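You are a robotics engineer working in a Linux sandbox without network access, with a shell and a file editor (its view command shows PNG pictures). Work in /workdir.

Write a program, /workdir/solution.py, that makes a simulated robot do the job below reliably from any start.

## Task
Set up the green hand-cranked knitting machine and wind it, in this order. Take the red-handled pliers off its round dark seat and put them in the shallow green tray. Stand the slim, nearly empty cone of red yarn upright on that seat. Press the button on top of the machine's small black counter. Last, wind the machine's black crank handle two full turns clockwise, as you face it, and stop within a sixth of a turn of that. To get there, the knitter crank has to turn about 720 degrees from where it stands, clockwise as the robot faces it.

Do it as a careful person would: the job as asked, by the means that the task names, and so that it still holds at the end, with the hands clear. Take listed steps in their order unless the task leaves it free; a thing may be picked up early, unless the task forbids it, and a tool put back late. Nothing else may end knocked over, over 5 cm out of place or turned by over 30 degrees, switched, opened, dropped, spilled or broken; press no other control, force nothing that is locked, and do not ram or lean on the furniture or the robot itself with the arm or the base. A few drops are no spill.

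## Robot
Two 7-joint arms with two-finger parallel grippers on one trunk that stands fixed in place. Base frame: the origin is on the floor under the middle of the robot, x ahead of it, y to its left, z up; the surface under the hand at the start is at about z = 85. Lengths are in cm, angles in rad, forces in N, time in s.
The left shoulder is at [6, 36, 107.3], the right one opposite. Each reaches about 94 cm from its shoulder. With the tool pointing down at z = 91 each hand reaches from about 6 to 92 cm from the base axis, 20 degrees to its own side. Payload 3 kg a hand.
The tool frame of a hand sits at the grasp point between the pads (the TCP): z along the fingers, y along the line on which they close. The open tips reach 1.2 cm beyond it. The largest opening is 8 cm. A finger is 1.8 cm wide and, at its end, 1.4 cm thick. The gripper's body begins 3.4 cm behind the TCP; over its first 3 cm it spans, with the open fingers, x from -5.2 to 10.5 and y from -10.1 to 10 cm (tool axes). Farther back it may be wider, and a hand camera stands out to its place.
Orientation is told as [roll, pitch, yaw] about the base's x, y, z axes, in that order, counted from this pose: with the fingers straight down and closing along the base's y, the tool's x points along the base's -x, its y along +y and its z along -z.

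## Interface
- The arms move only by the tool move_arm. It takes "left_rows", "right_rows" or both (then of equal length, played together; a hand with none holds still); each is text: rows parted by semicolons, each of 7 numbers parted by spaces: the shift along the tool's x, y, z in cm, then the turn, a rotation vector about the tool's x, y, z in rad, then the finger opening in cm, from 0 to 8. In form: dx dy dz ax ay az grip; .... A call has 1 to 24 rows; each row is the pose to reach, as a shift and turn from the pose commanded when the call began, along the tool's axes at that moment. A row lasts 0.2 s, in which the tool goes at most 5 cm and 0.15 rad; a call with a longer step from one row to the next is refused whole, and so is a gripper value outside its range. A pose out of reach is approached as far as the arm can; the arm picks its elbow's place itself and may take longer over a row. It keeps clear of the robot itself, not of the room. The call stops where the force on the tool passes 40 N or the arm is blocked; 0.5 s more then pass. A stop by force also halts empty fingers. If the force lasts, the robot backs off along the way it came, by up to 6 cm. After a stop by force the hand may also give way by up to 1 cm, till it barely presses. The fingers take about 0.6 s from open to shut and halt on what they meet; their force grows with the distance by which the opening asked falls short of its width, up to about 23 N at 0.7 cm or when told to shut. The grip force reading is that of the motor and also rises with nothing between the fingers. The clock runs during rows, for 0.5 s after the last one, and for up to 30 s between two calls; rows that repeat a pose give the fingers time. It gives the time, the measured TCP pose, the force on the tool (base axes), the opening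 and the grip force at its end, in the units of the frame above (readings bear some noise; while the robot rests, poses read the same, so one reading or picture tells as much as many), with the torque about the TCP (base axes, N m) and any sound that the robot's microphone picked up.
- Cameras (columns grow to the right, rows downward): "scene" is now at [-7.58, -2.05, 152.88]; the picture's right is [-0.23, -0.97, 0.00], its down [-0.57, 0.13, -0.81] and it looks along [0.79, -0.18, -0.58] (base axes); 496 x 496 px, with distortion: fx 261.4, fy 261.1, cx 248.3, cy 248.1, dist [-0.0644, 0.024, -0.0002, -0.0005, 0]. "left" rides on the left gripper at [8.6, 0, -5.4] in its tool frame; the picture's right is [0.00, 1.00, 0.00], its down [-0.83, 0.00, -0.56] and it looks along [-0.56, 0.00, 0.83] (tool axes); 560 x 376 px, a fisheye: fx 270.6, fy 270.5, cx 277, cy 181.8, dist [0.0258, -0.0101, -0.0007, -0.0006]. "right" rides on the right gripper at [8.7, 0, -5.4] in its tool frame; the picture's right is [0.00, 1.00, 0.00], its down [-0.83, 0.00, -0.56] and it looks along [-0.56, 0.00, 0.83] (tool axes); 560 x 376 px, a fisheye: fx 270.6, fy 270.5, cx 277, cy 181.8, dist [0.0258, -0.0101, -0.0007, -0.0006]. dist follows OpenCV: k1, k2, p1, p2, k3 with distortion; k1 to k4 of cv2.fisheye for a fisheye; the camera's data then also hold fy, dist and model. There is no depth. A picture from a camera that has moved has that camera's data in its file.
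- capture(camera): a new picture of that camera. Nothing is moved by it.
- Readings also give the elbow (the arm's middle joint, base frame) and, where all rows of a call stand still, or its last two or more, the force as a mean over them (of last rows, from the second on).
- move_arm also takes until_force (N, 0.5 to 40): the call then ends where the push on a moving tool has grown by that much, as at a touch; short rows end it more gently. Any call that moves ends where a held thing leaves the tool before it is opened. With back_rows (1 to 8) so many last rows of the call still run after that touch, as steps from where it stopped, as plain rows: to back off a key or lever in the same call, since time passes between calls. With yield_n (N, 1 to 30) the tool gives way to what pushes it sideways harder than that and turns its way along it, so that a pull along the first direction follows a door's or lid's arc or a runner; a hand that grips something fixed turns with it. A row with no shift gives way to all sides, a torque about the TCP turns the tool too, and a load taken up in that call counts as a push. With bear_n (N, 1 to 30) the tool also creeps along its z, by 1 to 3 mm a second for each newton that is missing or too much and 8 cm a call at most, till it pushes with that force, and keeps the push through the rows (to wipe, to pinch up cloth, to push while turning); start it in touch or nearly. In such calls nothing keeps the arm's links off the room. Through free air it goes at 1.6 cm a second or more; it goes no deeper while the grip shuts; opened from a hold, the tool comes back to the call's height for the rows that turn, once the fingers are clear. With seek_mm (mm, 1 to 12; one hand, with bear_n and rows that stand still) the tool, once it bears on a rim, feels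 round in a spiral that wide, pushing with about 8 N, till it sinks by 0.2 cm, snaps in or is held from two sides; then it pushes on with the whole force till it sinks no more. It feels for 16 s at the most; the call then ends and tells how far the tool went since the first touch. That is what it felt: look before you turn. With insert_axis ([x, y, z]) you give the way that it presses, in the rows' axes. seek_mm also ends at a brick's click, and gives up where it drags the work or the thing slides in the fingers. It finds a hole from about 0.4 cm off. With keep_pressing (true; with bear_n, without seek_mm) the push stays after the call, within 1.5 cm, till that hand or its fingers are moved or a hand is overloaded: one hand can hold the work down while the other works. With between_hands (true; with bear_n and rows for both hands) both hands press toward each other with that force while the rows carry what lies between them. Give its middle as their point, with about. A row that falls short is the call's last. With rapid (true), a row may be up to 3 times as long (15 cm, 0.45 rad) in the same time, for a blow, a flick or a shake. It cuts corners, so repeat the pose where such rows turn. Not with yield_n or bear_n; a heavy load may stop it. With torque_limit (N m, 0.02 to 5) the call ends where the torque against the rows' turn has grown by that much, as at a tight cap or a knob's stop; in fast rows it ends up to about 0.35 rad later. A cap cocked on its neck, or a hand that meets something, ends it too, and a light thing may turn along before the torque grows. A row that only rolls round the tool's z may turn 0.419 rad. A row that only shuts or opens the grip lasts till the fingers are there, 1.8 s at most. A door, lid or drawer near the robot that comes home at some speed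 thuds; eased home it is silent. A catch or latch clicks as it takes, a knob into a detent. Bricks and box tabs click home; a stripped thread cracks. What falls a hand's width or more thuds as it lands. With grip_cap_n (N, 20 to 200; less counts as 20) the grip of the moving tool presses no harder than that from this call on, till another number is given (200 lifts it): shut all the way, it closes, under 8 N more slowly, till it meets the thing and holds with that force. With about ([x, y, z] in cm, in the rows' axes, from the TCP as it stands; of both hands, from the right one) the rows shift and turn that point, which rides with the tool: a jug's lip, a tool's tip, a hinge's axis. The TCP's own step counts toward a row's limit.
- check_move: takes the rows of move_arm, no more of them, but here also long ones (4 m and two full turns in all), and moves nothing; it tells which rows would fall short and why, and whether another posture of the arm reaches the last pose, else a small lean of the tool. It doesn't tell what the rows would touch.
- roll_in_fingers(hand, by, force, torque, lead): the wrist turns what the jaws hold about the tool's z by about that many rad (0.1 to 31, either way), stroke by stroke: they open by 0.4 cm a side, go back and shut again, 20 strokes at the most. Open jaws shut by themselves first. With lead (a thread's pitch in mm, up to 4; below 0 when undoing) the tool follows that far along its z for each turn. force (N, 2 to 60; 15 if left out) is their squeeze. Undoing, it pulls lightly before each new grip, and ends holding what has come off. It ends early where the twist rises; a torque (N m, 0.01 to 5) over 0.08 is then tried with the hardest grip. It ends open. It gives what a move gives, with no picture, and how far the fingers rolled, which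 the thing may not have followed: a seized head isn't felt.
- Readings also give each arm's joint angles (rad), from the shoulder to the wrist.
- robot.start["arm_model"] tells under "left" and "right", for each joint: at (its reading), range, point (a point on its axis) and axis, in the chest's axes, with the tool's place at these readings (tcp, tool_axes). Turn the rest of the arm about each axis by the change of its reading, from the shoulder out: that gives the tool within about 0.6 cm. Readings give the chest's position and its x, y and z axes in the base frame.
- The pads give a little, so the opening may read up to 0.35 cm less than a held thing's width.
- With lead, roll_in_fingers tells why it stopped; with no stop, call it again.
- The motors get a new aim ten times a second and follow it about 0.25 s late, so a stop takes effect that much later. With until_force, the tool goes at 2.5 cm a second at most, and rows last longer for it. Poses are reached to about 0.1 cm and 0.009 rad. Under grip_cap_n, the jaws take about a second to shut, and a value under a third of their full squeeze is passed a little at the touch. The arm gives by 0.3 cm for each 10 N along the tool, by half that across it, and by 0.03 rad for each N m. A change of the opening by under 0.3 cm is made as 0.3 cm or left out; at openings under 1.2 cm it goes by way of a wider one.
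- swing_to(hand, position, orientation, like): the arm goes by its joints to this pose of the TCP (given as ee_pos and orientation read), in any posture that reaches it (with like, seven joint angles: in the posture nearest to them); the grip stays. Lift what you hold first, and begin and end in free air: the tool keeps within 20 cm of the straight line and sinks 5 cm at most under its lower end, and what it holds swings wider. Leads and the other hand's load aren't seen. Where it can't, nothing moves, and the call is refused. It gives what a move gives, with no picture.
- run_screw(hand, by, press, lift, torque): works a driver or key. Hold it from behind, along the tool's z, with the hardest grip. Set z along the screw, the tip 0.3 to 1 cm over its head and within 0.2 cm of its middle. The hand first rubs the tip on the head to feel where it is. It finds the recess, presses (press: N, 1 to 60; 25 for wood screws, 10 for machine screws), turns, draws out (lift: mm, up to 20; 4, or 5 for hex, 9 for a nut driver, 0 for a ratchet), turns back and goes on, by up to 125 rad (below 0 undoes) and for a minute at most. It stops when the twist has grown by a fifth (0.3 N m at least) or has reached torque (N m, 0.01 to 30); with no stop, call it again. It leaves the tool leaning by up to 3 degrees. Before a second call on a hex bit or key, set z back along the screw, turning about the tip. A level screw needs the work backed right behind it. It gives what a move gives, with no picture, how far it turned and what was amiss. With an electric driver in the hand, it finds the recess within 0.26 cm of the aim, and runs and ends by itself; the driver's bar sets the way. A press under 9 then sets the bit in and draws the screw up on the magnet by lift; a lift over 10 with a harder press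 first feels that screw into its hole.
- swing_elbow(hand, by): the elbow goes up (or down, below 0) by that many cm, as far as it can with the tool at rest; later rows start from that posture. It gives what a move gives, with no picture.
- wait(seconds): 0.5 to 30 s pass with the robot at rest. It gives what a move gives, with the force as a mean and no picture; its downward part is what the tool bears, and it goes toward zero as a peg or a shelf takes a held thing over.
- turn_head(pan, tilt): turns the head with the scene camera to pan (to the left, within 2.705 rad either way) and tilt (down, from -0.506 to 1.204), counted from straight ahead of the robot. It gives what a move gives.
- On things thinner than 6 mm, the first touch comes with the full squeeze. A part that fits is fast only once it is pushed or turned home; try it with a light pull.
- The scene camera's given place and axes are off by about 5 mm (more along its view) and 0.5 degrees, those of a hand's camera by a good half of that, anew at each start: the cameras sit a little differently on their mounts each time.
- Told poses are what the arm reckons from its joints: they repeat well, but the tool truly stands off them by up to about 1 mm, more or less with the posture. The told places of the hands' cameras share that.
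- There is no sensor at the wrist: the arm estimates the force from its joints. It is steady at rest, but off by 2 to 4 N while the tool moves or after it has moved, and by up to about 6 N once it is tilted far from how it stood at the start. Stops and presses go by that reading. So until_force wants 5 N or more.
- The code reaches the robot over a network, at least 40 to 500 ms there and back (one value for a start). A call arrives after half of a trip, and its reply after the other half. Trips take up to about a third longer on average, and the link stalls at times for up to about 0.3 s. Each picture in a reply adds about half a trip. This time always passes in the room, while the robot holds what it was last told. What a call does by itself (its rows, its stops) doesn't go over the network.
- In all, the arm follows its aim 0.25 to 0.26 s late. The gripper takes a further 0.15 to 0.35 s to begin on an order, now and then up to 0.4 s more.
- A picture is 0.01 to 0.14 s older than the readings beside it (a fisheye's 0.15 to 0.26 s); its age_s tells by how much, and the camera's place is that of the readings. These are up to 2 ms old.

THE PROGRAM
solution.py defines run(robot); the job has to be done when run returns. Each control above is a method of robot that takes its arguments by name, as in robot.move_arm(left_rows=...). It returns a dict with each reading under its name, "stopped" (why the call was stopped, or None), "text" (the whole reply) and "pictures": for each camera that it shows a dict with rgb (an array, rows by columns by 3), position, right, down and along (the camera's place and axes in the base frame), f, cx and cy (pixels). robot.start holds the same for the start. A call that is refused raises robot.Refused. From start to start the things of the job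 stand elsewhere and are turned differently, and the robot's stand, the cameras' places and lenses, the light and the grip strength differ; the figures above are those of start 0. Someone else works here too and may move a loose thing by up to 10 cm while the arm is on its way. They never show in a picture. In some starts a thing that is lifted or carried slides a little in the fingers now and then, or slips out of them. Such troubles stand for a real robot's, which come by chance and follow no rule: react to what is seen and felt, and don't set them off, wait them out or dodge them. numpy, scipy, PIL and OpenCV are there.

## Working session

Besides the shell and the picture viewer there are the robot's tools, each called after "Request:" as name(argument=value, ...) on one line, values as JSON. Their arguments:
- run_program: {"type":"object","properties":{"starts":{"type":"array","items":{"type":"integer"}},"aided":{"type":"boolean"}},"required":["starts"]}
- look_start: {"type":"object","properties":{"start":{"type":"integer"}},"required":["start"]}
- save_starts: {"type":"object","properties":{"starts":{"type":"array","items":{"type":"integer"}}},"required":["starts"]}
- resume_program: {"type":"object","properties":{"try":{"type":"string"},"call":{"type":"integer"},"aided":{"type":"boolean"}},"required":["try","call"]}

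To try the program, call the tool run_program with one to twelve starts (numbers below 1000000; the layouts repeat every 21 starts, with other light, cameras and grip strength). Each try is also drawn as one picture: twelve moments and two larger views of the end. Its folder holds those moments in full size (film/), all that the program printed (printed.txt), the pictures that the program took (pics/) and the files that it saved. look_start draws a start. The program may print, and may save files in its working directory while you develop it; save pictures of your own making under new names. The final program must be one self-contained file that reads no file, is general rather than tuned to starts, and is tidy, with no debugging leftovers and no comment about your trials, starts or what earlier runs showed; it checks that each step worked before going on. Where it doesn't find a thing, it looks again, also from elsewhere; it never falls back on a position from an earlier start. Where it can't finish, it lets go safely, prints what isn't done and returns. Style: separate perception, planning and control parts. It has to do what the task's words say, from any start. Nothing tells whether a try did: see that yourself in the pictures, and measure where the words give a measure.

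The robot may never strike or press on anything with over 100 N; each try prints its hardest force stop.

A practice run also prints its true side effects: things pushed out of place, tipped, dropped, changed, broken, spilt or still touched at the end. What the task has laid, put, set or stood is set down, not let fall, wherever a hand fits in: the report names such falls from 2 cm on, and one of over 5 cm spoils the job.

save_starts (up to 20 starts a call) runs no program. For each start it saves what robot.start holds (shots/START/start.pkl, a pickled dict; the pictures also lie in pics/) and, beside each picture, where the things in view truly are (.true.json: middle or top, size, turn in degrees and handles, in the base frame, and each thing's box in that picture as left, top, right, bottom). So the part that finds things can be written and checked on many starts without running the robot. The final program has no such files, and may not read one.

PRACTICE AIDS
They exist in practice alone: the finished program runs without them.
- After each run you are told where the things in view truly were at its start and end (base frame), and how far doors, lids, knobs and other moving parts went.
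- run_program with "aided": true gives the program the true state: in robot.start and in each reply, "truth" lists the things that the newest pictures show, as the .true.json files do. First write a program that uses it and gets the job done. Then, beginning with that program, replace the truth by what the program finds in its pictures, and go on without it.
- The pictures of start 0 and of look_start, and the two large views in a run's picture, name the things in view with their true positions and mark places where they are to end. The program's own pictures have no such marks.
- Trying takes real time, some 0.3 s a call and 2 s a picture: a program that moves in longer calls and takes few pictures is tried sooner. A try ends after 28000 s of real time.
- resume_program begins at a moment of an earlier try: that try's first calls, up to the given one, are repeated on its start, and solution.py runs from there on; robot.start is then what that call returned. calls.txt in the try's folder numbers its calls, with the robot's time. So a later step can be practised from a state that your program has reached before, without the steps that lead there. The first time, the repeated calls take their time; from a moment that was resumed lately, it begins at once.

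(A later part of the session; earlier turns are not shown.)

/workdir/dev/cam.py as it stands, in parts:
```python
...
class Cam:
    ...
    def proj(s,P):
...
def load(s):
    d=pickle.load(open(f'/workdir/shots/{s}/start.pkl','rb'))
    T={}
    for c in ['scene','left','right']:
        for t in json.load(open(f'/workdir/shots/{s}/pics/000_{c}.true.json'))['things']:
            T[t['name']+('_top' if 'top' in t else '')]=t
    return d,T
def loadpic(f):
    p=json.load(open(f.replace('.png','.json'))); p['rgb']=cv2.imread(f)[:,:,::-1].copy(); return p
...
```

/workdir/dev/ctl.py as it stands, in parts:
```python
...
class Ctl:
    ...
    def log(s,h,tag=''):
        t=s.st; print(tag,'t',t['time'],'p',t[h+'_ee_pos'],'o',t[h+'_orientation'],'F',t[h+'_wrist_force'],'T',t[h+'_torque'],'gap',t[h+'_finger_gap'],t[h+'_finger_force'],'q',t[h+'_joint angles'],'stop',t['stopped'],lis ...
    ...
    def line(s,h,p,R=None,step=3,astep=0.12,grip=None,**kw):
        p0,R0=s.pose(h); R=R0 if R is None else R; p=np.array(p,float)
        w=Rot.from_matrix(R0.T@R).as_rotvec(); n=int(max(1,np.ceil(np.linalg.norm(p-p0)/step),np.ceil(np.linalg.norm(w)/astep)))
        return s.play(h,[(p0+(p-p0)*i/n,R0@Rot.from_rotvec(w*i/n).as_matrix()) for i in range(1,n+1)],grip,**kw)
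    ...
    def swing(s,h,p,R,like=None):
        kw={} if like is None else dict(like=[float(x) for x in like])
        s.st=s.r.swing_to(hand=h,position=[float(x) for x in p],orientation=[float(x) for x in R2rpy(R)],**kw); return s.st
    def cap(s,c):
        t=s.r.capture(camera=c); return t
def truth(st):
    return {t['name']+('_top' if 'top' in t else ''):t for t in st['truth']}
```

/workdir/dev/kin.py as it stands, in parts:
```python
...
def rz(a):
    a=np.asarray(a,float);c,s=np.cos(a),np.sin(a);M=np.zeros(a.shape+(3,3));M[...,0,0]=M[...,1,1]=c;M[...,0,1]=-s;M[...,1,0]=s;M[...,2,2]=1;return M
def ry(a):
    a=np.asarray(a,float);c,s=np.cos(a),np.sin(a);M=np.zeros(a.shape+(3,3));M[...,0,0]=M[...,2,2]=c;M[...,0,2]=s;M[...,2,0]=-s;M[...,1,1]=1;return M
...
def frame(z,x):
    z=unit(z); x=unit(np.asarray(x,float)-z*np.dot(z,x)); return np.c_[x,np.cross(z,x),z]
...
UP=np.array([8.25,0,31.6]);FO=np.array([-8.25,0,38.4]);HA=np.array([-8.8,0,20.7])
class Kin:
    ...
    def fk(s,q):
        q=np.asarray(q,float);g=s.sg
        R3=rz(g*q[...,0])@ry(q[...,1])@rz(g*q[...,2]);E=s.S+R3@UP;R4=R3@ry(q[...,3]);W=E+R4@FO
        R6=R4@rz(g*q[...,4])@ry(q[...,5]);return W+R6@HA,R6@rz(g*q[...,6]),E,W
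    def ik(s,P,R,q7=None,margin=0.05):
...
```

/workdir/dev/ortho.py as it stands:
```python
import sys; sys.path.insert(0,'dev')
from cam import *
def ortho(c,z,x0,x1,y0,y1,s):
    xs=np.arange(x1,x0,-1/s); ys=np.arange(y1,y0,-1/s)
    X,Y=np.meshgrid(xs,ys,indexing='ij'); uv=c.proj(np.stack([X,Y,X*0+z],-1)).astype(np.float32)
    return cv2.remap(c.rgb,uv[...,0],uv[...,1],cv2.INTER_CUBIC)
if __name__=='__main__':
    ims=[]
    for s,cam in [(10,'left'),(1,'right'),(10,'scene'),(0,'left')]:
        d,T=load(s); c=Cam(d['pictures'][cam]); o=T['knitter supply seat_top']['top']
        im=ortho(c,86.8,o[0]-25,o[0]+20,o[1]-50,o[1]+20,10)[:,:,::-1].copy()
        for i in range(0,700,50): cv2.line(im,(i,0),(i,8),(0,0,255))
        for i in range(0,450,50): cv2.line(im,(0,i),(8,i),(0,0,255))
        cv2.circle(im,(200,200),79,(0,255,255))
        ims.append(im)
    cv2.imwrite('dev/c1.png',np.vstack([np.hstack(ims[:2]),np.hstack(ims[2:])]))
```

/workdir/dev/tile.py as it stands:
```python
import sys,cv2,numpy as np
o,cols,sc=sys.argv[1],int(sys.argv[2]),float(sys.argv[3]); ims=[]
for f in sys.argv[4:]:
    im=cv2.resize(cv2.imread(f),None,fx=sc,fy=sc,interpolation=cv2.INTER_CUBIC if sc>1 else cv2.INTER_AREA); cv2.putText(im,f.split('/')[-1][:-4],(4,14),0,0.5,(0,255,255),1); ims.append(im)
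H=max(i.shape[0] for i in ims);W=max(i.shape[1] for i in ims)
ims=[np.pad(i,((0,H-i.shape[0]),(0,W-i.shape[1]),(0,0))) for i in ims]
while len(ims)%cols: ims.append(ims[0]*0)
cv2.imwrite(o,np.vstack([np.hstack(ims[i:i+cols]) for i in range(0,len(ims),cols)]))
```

View /workdir/dev/c1.png

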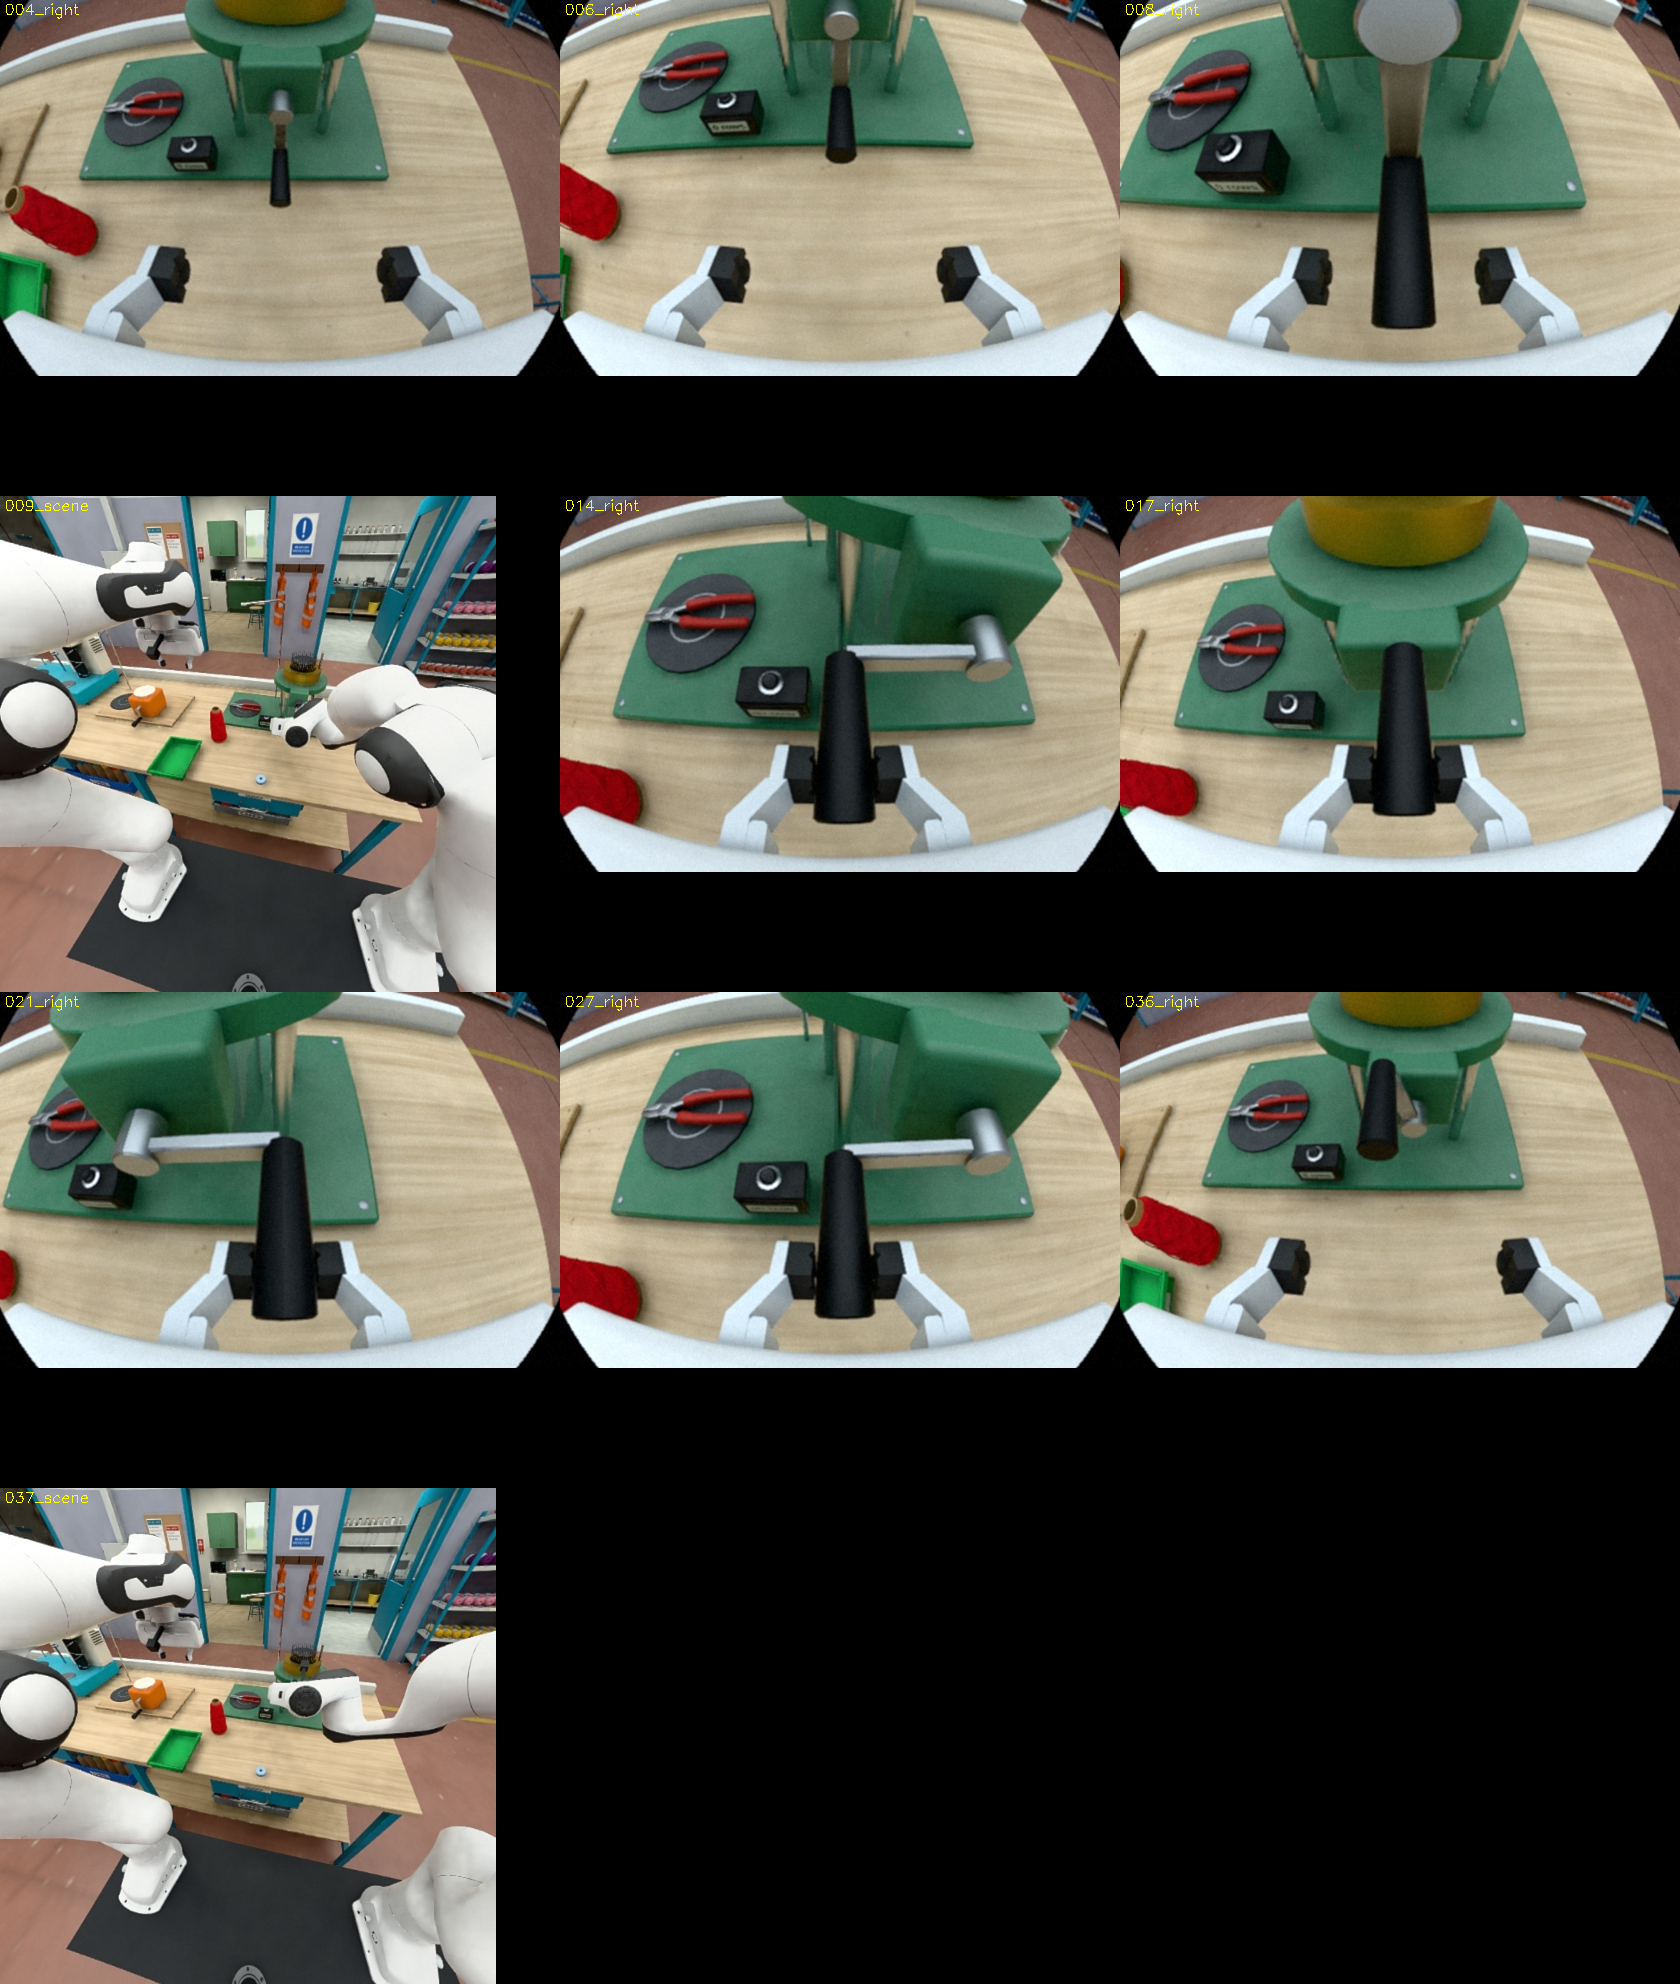

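```bash
cd /workdir; cat >> dev/kin.py <<'E'
def jac(K,q):
    g=K.sg;R=np.eye(3);ax=[];pt=[];p=K.S
    for i in range(7):
        if i==3:p=p+R@UP
        if i==4:p=p+R@FO
        if i==6:p=p+R@HA
        ax.append(R[:,2]*g if i%2==0 else R[:,1]);pt.append(p);R=R@(rz(g*q[i]) if i%2==0 else ry(q[i]))
    ax=np.array(ax);return p,R,np.vstack([np.cross(ax,p-np.array(pt)).T/100,ax.T])
def track(K,q,poses,n=4):
    q=np.array(q,float)
    for P,Rt in poses:
        for _ in range(n):
            p,R,J=jac(K,q);e=np.r_[(P-p)/100,Rot.from_matrix(Rt@R.T).as_rotvec()]
            q=q+J.T@np.linalg.solve(J@J.T+1e-5*np.eye(6),e)
    return q
E
cat > dev/t1.py <<'E'
import sys; sys.path.insert(0,'dev')
from kin import *
np.set_printoptions(precision=3,suppress=True)
def seg(h,a,b):
    K=Kin(h);p0,R0,_,_=K.fk(a);p1,R1,_,_=K.fk(b);w=Rot.from_matrix(R0.T@R1).as_rotvec()
    q=track(K,a,[(p0+(p1-p0)*t,R0@Rot.from_rotvec(w*t).as_matrix()) for t in np.linspace(0,1,30)]);print(q-np.array(b))
seg('right',[1.464,-0.22,-0.71,2.306,-1.553,0.728,-1.295],[1.419,-0.002,-0.717,2.339,-1.745,0.606,-0.96])
seg('right',[1.419,-0.002,-0.717,2.339,-1.745,0.606,-0.96],[1.229,0.475,-0.747,1.984,-1.857,0.281,-0.71])
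seg('left',[0.241, 0.161, 0.089, 1.443, -0.014, 1.538, 0.328],[0.33, -0.333, 0.19, 2.089, 0.061, 1.381, 0.499])
seg('left',[0.33, -0.333, 0.19, 2.089, 0.061, 1.381, 0.499],[0.525, -0.323, 0.021, 2.084, 0.007, 1.384, -1.026])
seg('right',[-0.014, -0.468, 0.079, 2.026, 0.031, 1.58, 0.052],[0.035, -0.483, 0.185, 2.089, 0.08, 1.527, 0.194])
E
python3 dev/t1.py
cat > dev/e3.py <<'E'
def tilt(th,yaw,flip):
    z=np.array([np.sin(th)*np.cos(yaw),np.sin(th)*np.sin(yaw),-np.cos(th)]); x=np.array([np.cos(th)*np.cos(yaw),np.cos(th)*np.sin(yaw),np.sin(th)])
    return frame(z,x if flip else -x)
def near(C,h,p,R,ref=None):
    qs=C.kin[h].ik(np.array(p,float),R,margin=0.15); ref=C.q(h) if ref is None else ref
    return qs[np.argmin(((qs-ref)**2)[:,:6].sum(1))]
def run(robot):
    C=Ctl(robot); T=truth(robot.start); h='left'
    # park
    for hh,s in(('right',-1),('left',1)):
        q=np.array([-1.0,-0.6,0,2.1,0,1.6,0]); p,R,_,_=C.kin[hh].fk(q); print(p)
        C.swing(hh,p,R,q); C.log(hh)
    robot.turn_head(pan=0,tilt=0.72); C.cap('scene')
    robot.turn_head(pan=0.55,tilt=0.72); C.cap('scene')
    robot.turn_head(pan=0.3,tilt=0.6)
    R=tilt(np.radians(45),-0.12,True); p=np.array([78,27,105])
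    q=np.array([0,0,0,1.5,0,1.5,-3]); pp,RR,_,_=C.kin[h].fk(q); C.swing(h,pp,RR,q); C.log(h)
    C.swing(h,p,R,near(C,h,p,R)); C.log(h); C.cap(h)
    for p in([88,26,100],[93,25,97],[95,25,95],[96,25,93],[96.5,25,92],[97,25,92],[97.5,25,92],[98.5,25,92]):
        qs=C.kin[h].ik(np.array(p,float),R); print(p,'best q4',qs[:,3].max() if len(qs) else None)
        C.line(h,p,R,step=2); C.log(h)
        if p[0] in(88,96): C.cap(h)
    C.cap('scene')
    C.line(h,[88,26,100],R,step=2); C.log(h)
    for q4 in (0.7,0.6,0.52):
        q=C.q(h); q[3]=q4; q[1]=1.2; q[5]=1.2; pp,RR,_,_=C.kin[h].fk(q); print(pp,q)
        try: C.swing(h,pp,RR,q); C.log(h)
        except robot.Refused as e: print(e)
    R=tilt(np.radians(0),-0.12,True); C.line(h,[75,26,110]); C.line(h,[75,40,100],R,step=2); C.log(h); C.cap(h)
E
cat dev/kin.py dev/ctl.py dev/e3.py > solution.py; python3 -c "
import sys; sys.path.insert(0,'dev')
from kin import *
K=Kin('left')
for q4 in (.7,.6,.52): print(K.fk([0.12,1.2,0,q4,0,1.2,-3.1])[0])"
```

```text
[ 0.034 -0.    -0.034  0.    -0.     0.    -0.   ]
[-0.019 -0.008  0.022  0.002 -0.003  0.01  -0.006]
[ 0.004  0.    -0.004  0.    -0.001 -0.     0.001]
[ 0.01   0.    -0.009  0.    -0.003 -0.     0.002]
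[-0.002 -0.     0.001 -0.     0.001  0.    -0.001]
[86.51683787 26.29133306 86.13765116]
[88.74580556 26.02256561 91.11987649]
[90.16631588 25.85128142 95.25157504]
```

```bash
cd /workdir; sed -i 's/q\[1\]=1.2;/q[1]=1.05;/' dev/e3.py; cat dev/kin.py dev/ctl.py dev/e3.py > solution.py
```

```text
(no output)
```

Request:
run_program(starts=[3], aided=true)

```text
start 3: the program ran to its end; ended at 40 s after 28 calls; force stops 0; side effects: none; picture: runs/005_start3/film.png
truly, at the start (base frame, cm): pliers middle [96.8, 25.1, 87.9], turned 90.0 degrees; passed sample tray top [73.0, 48.8, 85.4], turned -179.0 degrees; nearly empty cone middle [63.8, 3.4, 93.7], turned 28.0 degrees; knitter supply seat top [96.0, 25.0, 87.1], turned -90.0 degrees; knitter zero button middle [84.0, 11.5, 91.6], slid to -0.0 (shut 0.0, open 0.4); knitter crank middle [77.8, -2.0, 99.0], turned to 0.0 degrees (shut 0.0, open 360.0); wax ring middle [54.0, 3.5, 85.8], turned 90.0 degrees; knitter cam ring middle [97.0, -2.1, 110.3], turned to 0.0 degrees (shut 0.0, open 360.0); passed sample tray middle [73.0, 48.8, 86.7], turned -179.0 degrees
truly, at the end (base frame, cm): pliers middle [96.8, 25.1, 87.9], turned 90.0 degrees; passed sample tray top [73.0, 48.8, 85.4], turned -179.0 degrees; nearly empty cone middle [63.8, 3.4, 93.7], turned 28.0 degrees; knitter supply seat top [96.0, 25.0, 87.1], turned -90.0 degrees; knitter crank middle [77.8, -2.0, 99.0], turned to 0.0 degrees (shut 0.0, open 360.0); passed sample tray middle [73.0, 48.8, 86.7], turned -179.0 degrees; hand winder crank middle [71.7, 75.5, 90.2], turned to 0.0 degrees (shut 0.0, open 360.0); guides drawer middle [64.2, 10.0, 70.7], slid to 0.0 (shut 0.0, open 36.0); wax ring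 middle [54.0, 3.5, 85.8], turned 90.0 degrees
truly, parts that move: knitter zero button slides from 0 (shut) to 4 (open) mm: -0 at the start, -0 to -0 on the way, -0 at the end; knitter crank turns from 0 (shut) to 360 (open) degrees: 0 at the start, 0 to 0 on the way, 0 at the end; knitter cam ring turns from 0 (shut) to 360 (open) degrees: 0 at the start, 0 to 0 on the way, 0 at the end; guides drawer slides from 0 (shut) to 360 (open) mm: 0 at the start, 0 to 0 on the way, 0 at the end; hand winder platter turns from 0 (shut) to 360 (open) degrees: 0 at the start, 0 to 0 on the way, 0 at the end; hand winder crank turns from 0 (shut) to 360 (open) degrees: 0 at the start, 0 to 0 on the way, 0 at the end
.1 q [0.042, 0.93, 0.106, 1.22, -0.23, 0.209, -2.988] stop None []
[95, 25, 95] best q4 1.0498949015276176
 t 22.5 p [95.02, 25.06, 94.94] o [0.002, 0.785, 3.03] F [0.5, 1.1, -0.2] T [-0.23, 0.18, 0.05] gap 7.99 0.0 q [0.047, 1.061, 0.11, 1.04, -0.227, 0.264, -2.997] stop None []
[96, 25, 93] best q4 0.9268126276827062
 t 23.6 p [95.99, 24.93, 93.0] o [0.002, 0.785, 3.021] F [0.1, 2.0, 1.7] T [-0.25, 0.2, 0.11] gap 7.99 0.1 q [0.047, 1.155, 0.127, 0.92, -0.227, 0.29, -3.023] stop None []
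[96.5, 25, 92] best q4 0.848172554292308
 t 25.0 p [96.54, 24.97, 92.0] o [0.002, 0.785, 3.021] F [0.2, 2.0, 0.7] T [-0.24, 0.12, 0.02] gap 7.99 0.0 q [0.049, 1.213, 0.133, 0.838, -0.225, 0.314, -3.033] stop None []
[97, 25, 92] best q4 0.7663634952490859
 t 25.8 p [96.97, 25.02, 92.01] o [0.0, 0.785, 3.021] F [-0.8, 1.3, 0.9] T [-0.22, 0.12, 0.02] gap 7.99 0.1 q [0.051, 1.253, 0.14, 0.764, -0.22, 0.347, -3.047] stop None []
[97.5, 25, 92] best q4 0.6515738728571674
 t 26.7 p [97.46, 24.97, 91.95] o [0.002, 0.785, 3.021] F [-0.6, 1.8, 0.8] T [-0.23, 0.12, -0.05] gap 7.99 0.1 q [0.059, 1.316, 0.147, 0.649, -0.211, 0.4, -3.065] stop None []
[98.5, 25, 92] best q4 None
 t 27.8 p [97.77, 25.03, 92.02] o [-0.003, 0.789, 3.025] F [0.4, 2.4, 0.3] T [-0.25, 0.18, -0.07] gap 7.99 0.1 q [0.086, 1.457, 0.14, 0.389, -0.183, 0.511, -3.091] stop None []
 t 30.3 p [88.02, 26.04, 99.89] o [0.0, 0.789, 3.021] F [0.7, 1.8, -1.2] T [-0.17, 0.09, 0.07] gap 7.99 0.1 q [-0.017, 0.712, 0.136, 1.538, -0.349, 0.115, -2.882] stop None []
[89.68082665 36.32085456 99.18978033] [-0.017  1.05   0.136  0.7   -0.349  1.2   -2.882]
 t 32.6 p [89.63, 36.31, 99.2] o [-0.173, 0.243, -3.033] F [1.1, 1.4, -0.2] T [0.02, 0.14, 0.01] gap 7.99 0.0 q [0.01, 1.035, 0.065, 0.726, -0.283, 1.18, -2.894] stop None []
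[ 90.98777955  36.7307781  104.22370792] [ 0.01   1.05   0.065  0.6   -0.283  1.2   -2.894]
 t 33.6 p [90.99, 36.74, 104.22] o [-0.155, 0.333, -3.014] F [0.8, 0.1, -2.0] T [0.11, 0.2, 0.14] gap 7.99 0.1 q [0.01, 1.042, 0.063, 0.618, -0.281, 1.19, -2.889] stop None []
[ 91.73727657  36.99334693 108.51461461] [ 0.01   1.05   0.063  0.52  -0.281  1.2   -2.889]
 t 34.8 p [91.75, 36.89, 108.63] o [-0.143, 0.414, -3.002] F [-0.3, 0.7, 0.2] T [0.0, -0.02, 0.04] gap 7.99 0.0 q [0.012, 1.047, 0.061, 0.524, -0.283, 1.197, -2.887] stop None []
 t 39.5 p [75.01, 39.92, 99.97] o [0.009, 0.005, 3.019] F [0.6, 0.2, -0.2] T [0.0, 0.06, 0.17] gap 7.99 0.0 q [-0.192, 0.504, 0.162, 1.552, -0.077, 1.089, -3.278] stop None []
```

```bash
cd /workdir; R=$(ls -d runs/* | tail -1); cut -c1-330 $R/printed.txt; P=$R/pics; python3 dev/tile.py dev/c1.png 3 1 $(ls $P/*.png | tail -n +4)
```

```text
[ 25.63439738 -66.57876214 128.66836024]
 t 2.9 p [25.59, -66.63, 128.71] o [0.002, -0.044, -1.002] F [-1.3, -0.3, -1.1] T [0.13, -0.01, -0.1] gap 7.99 0.1 q [-0.97, -0.6, -0.021, 2.1, -0.012, 1.599, 0.014] stop None []
[ 25.63439738  66.57876214 128.66836024]
 t 5.4 p [25.6, 66.63, 128.66] o [0.0, -0.04, 1.004] F [0.3, 0.2, -0.4] T [0.09, 0.01, 0.08] gap 7.99 0.1 q [-0.967, -0.599, -0.023, 2.098, -0.014, 1.602, 0.017] stop None []
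 t 15.0 p [63.56, 36.0, 130.52] o [0.019, 0.138, -3.0] F [1.1, 2.3, -0.9] T [-0.17, 0.12, 0.02] gap 7.99 0.0 q [-0.11, 0.0, 0.11, 1.501, 0.0, 1.501, -3.002] stop None []
 t 17.8 p [77.99, 27.04, 105.0] o [-0.006, 0.782, 3.016] F [0.2, 2.3, 0.9] T [-0.33, 0.11, 0.03] gap 7.99 0.0 q [0.033, 0.346, 0.072, 1.993, -0.208, 0.023, -2.971] stop None []
[88, 26, 100] best q4 1.5488652388974784
 t 20.0 p [88.02, 25.96, 99.96] o [0.005, 0.784, 3.025] F [0.1, 2.2, -0.4] T [-0.4, 0.1, 0.07] gap 7.99 0.0 q [0.026, 0.705, 0.096, 1.543, -0.223, 0.115, -2.976] stop None []
[93, 25, 97] best q4 1.2261526219023078
 t 21.5 p [93.0, 24.99, 97.19] o [0.0, 0.789, 3.019] F [0.8, 1.0, 0.4] T [-0.23, 0.14, 0.09] gap 7.99 0.1 q [0.042, 0.93, 0.106, 1.22, -0.23, 0.209, -2.988] stop None []
[95, 25, 95] best q4 1.0498949015276176
 t 22.5 p [95.02, 25.06, 94.94] o [0.002, 0.785, 3.03] F [0.5, 1.1, -0.2] T [-0.23, 0.18, 0.05] gap 7.99 0.0 q [0.047, 1.061, 0.11, 1.04, -0.227, 0.264, -2.997] stop None []
[96, 25, 93] best q4 0.9268126276827062
 t 23.6 p [95.99, 24.93, 93.0] o [0.002, 0.785, 3.021] F [0.1, 2.0, 1.7] T [-0.25, 0.2, 0.11] gap 7.99 0.1 q [0.047, 1.155, 0.127, 0.92, -0.227, 0.29, -3.023] stop None []
[96.5, 25, 92] best q4 0.848172554292308
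 t 25.0 p [96.54, 24.97, 92.0] o [0.002, 0.785, 3.021] F [0.2, 2.0, 0.7] T [-0.24, 0.12, 0.02] gap 7.99 0.0 q [0.049, 1.213, 0.133, 0.838, -0.225, 0.314, -3.033] stop None []
[97, 25, 92] best q4 0.7663634952490859
 t 25.8 p [96.97, 25.02, 92.01] o [0.0, 0.785, 3.021] F [-0.8, 1.3, 0.9] T [-0.22, 0.12, 0.02] gap 7.99 0.1 q [0.051, 1.253, 0.14, 0.764, -0.22, 0.347, -3.047] stop None []
[97.5, 25, 92] best q4 0.6515738728571674
 t 26.7 p [97.46, 24.97, 91.95] o [0.002, 0.785, 3.021] F [-0.6, 1.8, 0.8] T [-0.23, 0.12, -0.05] gap 7.99 0.1 q [0.059, 1.316, 0.147, 0.649, -0.211, 0.4, -3.065] stop None []
[98.5, 25, 92] best q4 None
 t 27.8 p [97.77, 25.03, 92.02] o [-0.003, 0.789, 3.025] F [0.4, 2.4, 0.3] T [-0.25, 0.18, -0.07] gap 7.99 0.1 q [0.086, 1.457, 0.14, 0.389, -0.183, 0.511, -3.091] stop None []
 t 30.3 p [88.02, 26.04, 99.89] o [0.0, 0.789, 3.021] F [0.7, 1.8, -1.2] T [-0.17, 0.09, 0.07] gap 7.99 0.1 q [-0.017, 0.712, 0.136, 1.538, -0.349, 0.115, -2.882] stop None []
[89.68082665 36.32085456 99.18978033] [-0.017  1.05   0.136  0.7   -0.349  1.2   -2.882]
 t 32.6 p [89.63, 36.31, 99.2] o [-0.173, 0.243, -3.033] F [1.1, 1.4, -0.2] T [0.02, 0.14, 0.01] gap 7.99 0.0 q [0.01, 1.035, 0.065, 0.726, -0.283, 1.18, -2.894] stop None []
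[ 90.98777955  36.7307781  104.22370792] [ 0.01   1.05   0.065  0.6   -0.283  1.2   -2.894]
 t 33.6 p [90.99, 36.74, 104.22] o [-0.155, 0.333, -3.014] F [0.8, 0.1, -2.0] T [0.11, 0.2, 0.14] gap 7.99 0.1 q [0.01, 1.042, 0.063, 0.618, -0.281, 1.19, -2.889] stop None []
[ 91.73727657  36.99334693 108.51461461] [ 0.01   1.05   0.063  0.52  -0.281  1.2   -2.889]
 t 34.8 p [91.75, 36.89, 108.63] o [-0.143, 0.414, -3.002] F [-0.3, 0.7, 0.2] T [0.0, -0.02, 0.04] gap 7.99 0.0 q [0.012, 1.047, 0.061, 0.524, -0.283, 1.197, -2.887] stop None []
 t 39.5 p [75.01, 39.92, 99.97] o [0.009, 0.005, 3.019] F [0.6, 0.2, -0.2] T [0.0, 0.06, 0.17] gap 7.99 0.0 q [-0.192, 0.504, 0.162, 1.552, -0.077, 1.089, -3.278] stop None []
```

View /workdir/dev/c1.png

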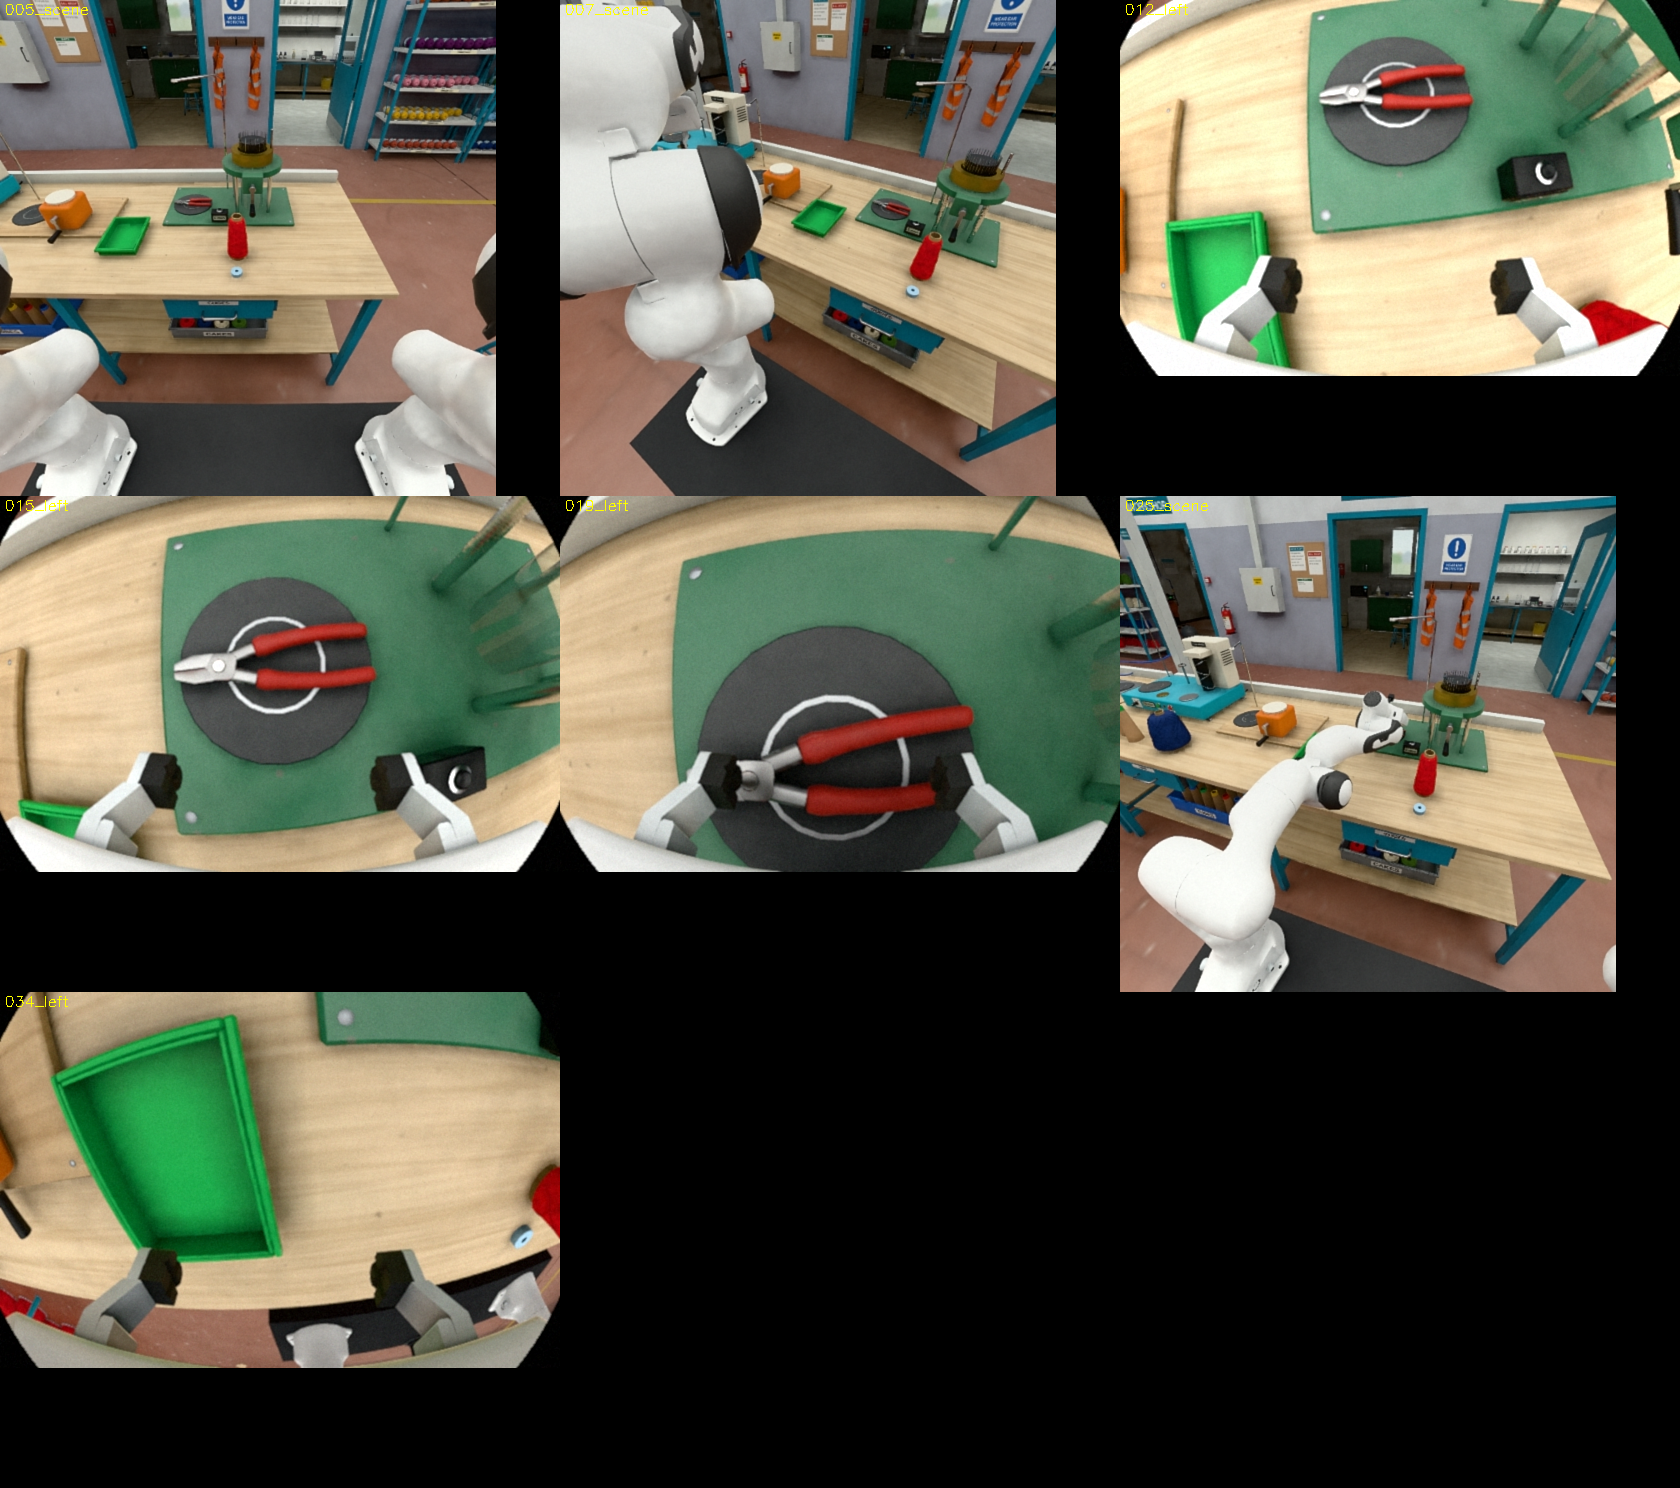

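```bash
cd /workdir; cat > dev/col.py <<'E'
import sys; sys.path.insert(0,'dev')
from cam import *
np.set_printoptions(precision=2,suppress=True,linewidth=200)
from collections import defaultdict
D=defaultdict(list)
for s in range(21):
    d,T=load(s); o=np.array(T['knitter supply seat_top']['top'])*[1,1,0]
    pl=T['pliers']; a=np.radians(pl['yaw']); n=np.array([-np.sin(a),np.cos(a),0]); hh=np.array(pl['handles'][0])
    pts=dict(plate=o+[-12,5,86.6],plate2=o+[-10,-39,86.6],seat=o+[0,0,87.1]+6.5*n,counter=o+[-12,-11,91],tray=T['passed sample tray_top']['top'],cone=T['nearly empty cone']['centre'],pl=hh+2*n+[0,0,.3],wood=o+[-20,-38,85],handle=T['knitter crank']['handles'][0],orange=o+[-18,50.5,96],disc=o+[-8,-27,107])
    for cam in d['pictures']:
        c=Cam(d['pictures'][cam])
        for k,p in pts.items():
            u,v=c.proj(p).round().astype(int)
            if 40<u<c.rgb.shape[1]-40 and 3<v<(240 if c.fish else 490): D[k].append(c.rgb[v-1:v+2,u-1:u+2].reshape(-1,3).mean(0))
for k,v in D.items():
    v=np.array(v)+1; f=np.c_[v.max(1),v[:,0]/v[:,1],v[:,2]/v[:,1],v[:,1]/v[:,0],v[:,2]/v[:,0]]
    print(k,len(v),'med',np.median(v,0)); print('    max,R/G,B/G,G/R,B/R',*np.percentile(f,[5,20,50,80,95],axis=0).T)
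from ortho import ortho
c=Cam(loadpic('runs/005_start3/pics/015_left.png')); a=ortho(c,87.9,96-11,96+11,25-11,25+11,36)[:,:,::-1].copy()
c=Cam(loadpic('runs/005_start3/pics/034_left.png')); b=ortho(c,88.5,73-13.2,73+13.2,48.8-13.2,48.8+13.2,30)[:,:,::-1].copy()
for im,st in((a,72),(b,60)):
    for k in range(396%st,792,st): im[k,::3]=(0,255,255); im[::3,k]=(0,255,255)
cv2.imwrite('dev/c1.png',np.hstack([a[:790],b[:790]]))
E
python3 dev/col.py
```

```text
plate 61 med [ 92.33 139.   111.67]
    max,R/G,B/G,G/R,B/R [121.67 130.78 139.67 149.89 163.89] [0.63 0.64 0.67 0.69 1.32] [0.76 0.79 0.81 0.82 0.84] [0.76 1.45 1.5  1.56 1.59] [0.39 1.15 1.2  1.26 1.33]
plate2 50 med [ 90.17 133.72 108.83]
    max,R/G,B/G,G/R,B/R [ 27.02 118.56 133.72 144.11 151.62] [0.65 0.67 0.7  0.72 0.87] [0.78 0.79 0.82 0.84 0.91] [1.15 1.4  1.43 1.5  1.53] [1.03 1.12 1.16 1.24 1.31]
seat 51 med [74.89 78.22 76.44]
    max,R/G,B/G,G/R,B/R [ 62.5   72.11  78.89  89.67 113.28] [0.86 0.91 0.96 0.97 1.05] [0.93 0.97 1.   1.03 1.08] [0.95 1.03 1.05 1.1  1.17] [0.93 1.01 1.04 1.12 1.19]
counter 60 med [32.22 35.61 34.39]
    max,R/G,B/G,G/R,B/R [ 26.66  30.6   38.78  54.16 150.23] [0.63 0.8  0.89 0.97 1.96] [0.75 0.87 0.98 1.04 1.13] [0.52 1.03 1.12 1.25 1.59] [0.24 0.92 1.14 1.26 1.47]
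tray 40 med [ 39.89 182.94  88.33]
    max,R/G,B/G,G/R,B/R [166.92 177.87 182.94 191.13 218.72] [0.16 0.2  0.21 0.25 0.28] [0.45 0.46 0.48 0.49 0.51] [3.63 3.97 4.8  5.11 6.16] [1.74 1.98 2.22 2.46 3.01]
cone 52 med [168.22   5.    14.  ]
    max,R/G,B/G,G/R,B/R [142.13 155.84 168.22 181.67 196.16] [22.63 30.65 35.56 42.11 48.86] [2.03 2.51 3.03 3.33 4.2 ] [0.02 0.02 0.03 0.03 0.04] [0.06 0.07 0.09 0.1  0.11]
pl 48 med [131.44  53.89  50.11]
    max,R/G,B/G,G/R,B/R [ 77.3  106.87 131.44 161.73 173.55] [1.37 2.05 2.54 3.1  3.56] [0.8  0.86 0.9  0.96 1.  ] [0.28 0.32 0.39 0.49 0.74] [0.23 0.27 0.37 0.46 0.66]
wood 52 med [216.61 193.   156.06]
    max,R/G,B/G,G/R,B/R [191.34 203.91 216.61 230.73 245.15] [1.07 1.1  1.13 1.15 1.19] [0.78 0.79 0.81 0.83 0.84] [0.84 0.87 0.89 0.91 0.94] [0.65 0.69 0.72 0.75 0.78]
handle 49 med [31.22 35.78 35.  ]
    max,R/G,B/G,G/R,B/R [20.98 27.78 36.11 48.89 56.8 ] [0.61 0.76 0.91 0.95 1.04] [0.66 0.82 0.96 1.04 1.1 ] [0.96 1.05 1.1  1.31 1.64] [0.69 0.93 1.11 1.24 1.4 ]
orange 38 med [208.5  112.78  33.17]
    max,R/G,B/G,G/R,B/R [167.92 183.29 208.5  225.93 243.21] [1.76 1.81 1.85 1.93 2.01] [0.05 0.14 0.29 0.4  0.43] [0.5  0.52 0.54 0.55 0.57] [0.02 0.07 0.16 0.22 0.25]
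disc 24 med [ 67.28 105.94  82.33]
    max,R/G,B/G,G/R,B/R [ 72.75  87.16 105.94 125.24 138.41] [0.58 0.61 0.65 0.67 0.72] [0.6  0.68 0.75 0.79 0.81] [1.4  1.49 1.54 1.63 1.72] [0.95 1.04 1.17 1.24 1.35]
```

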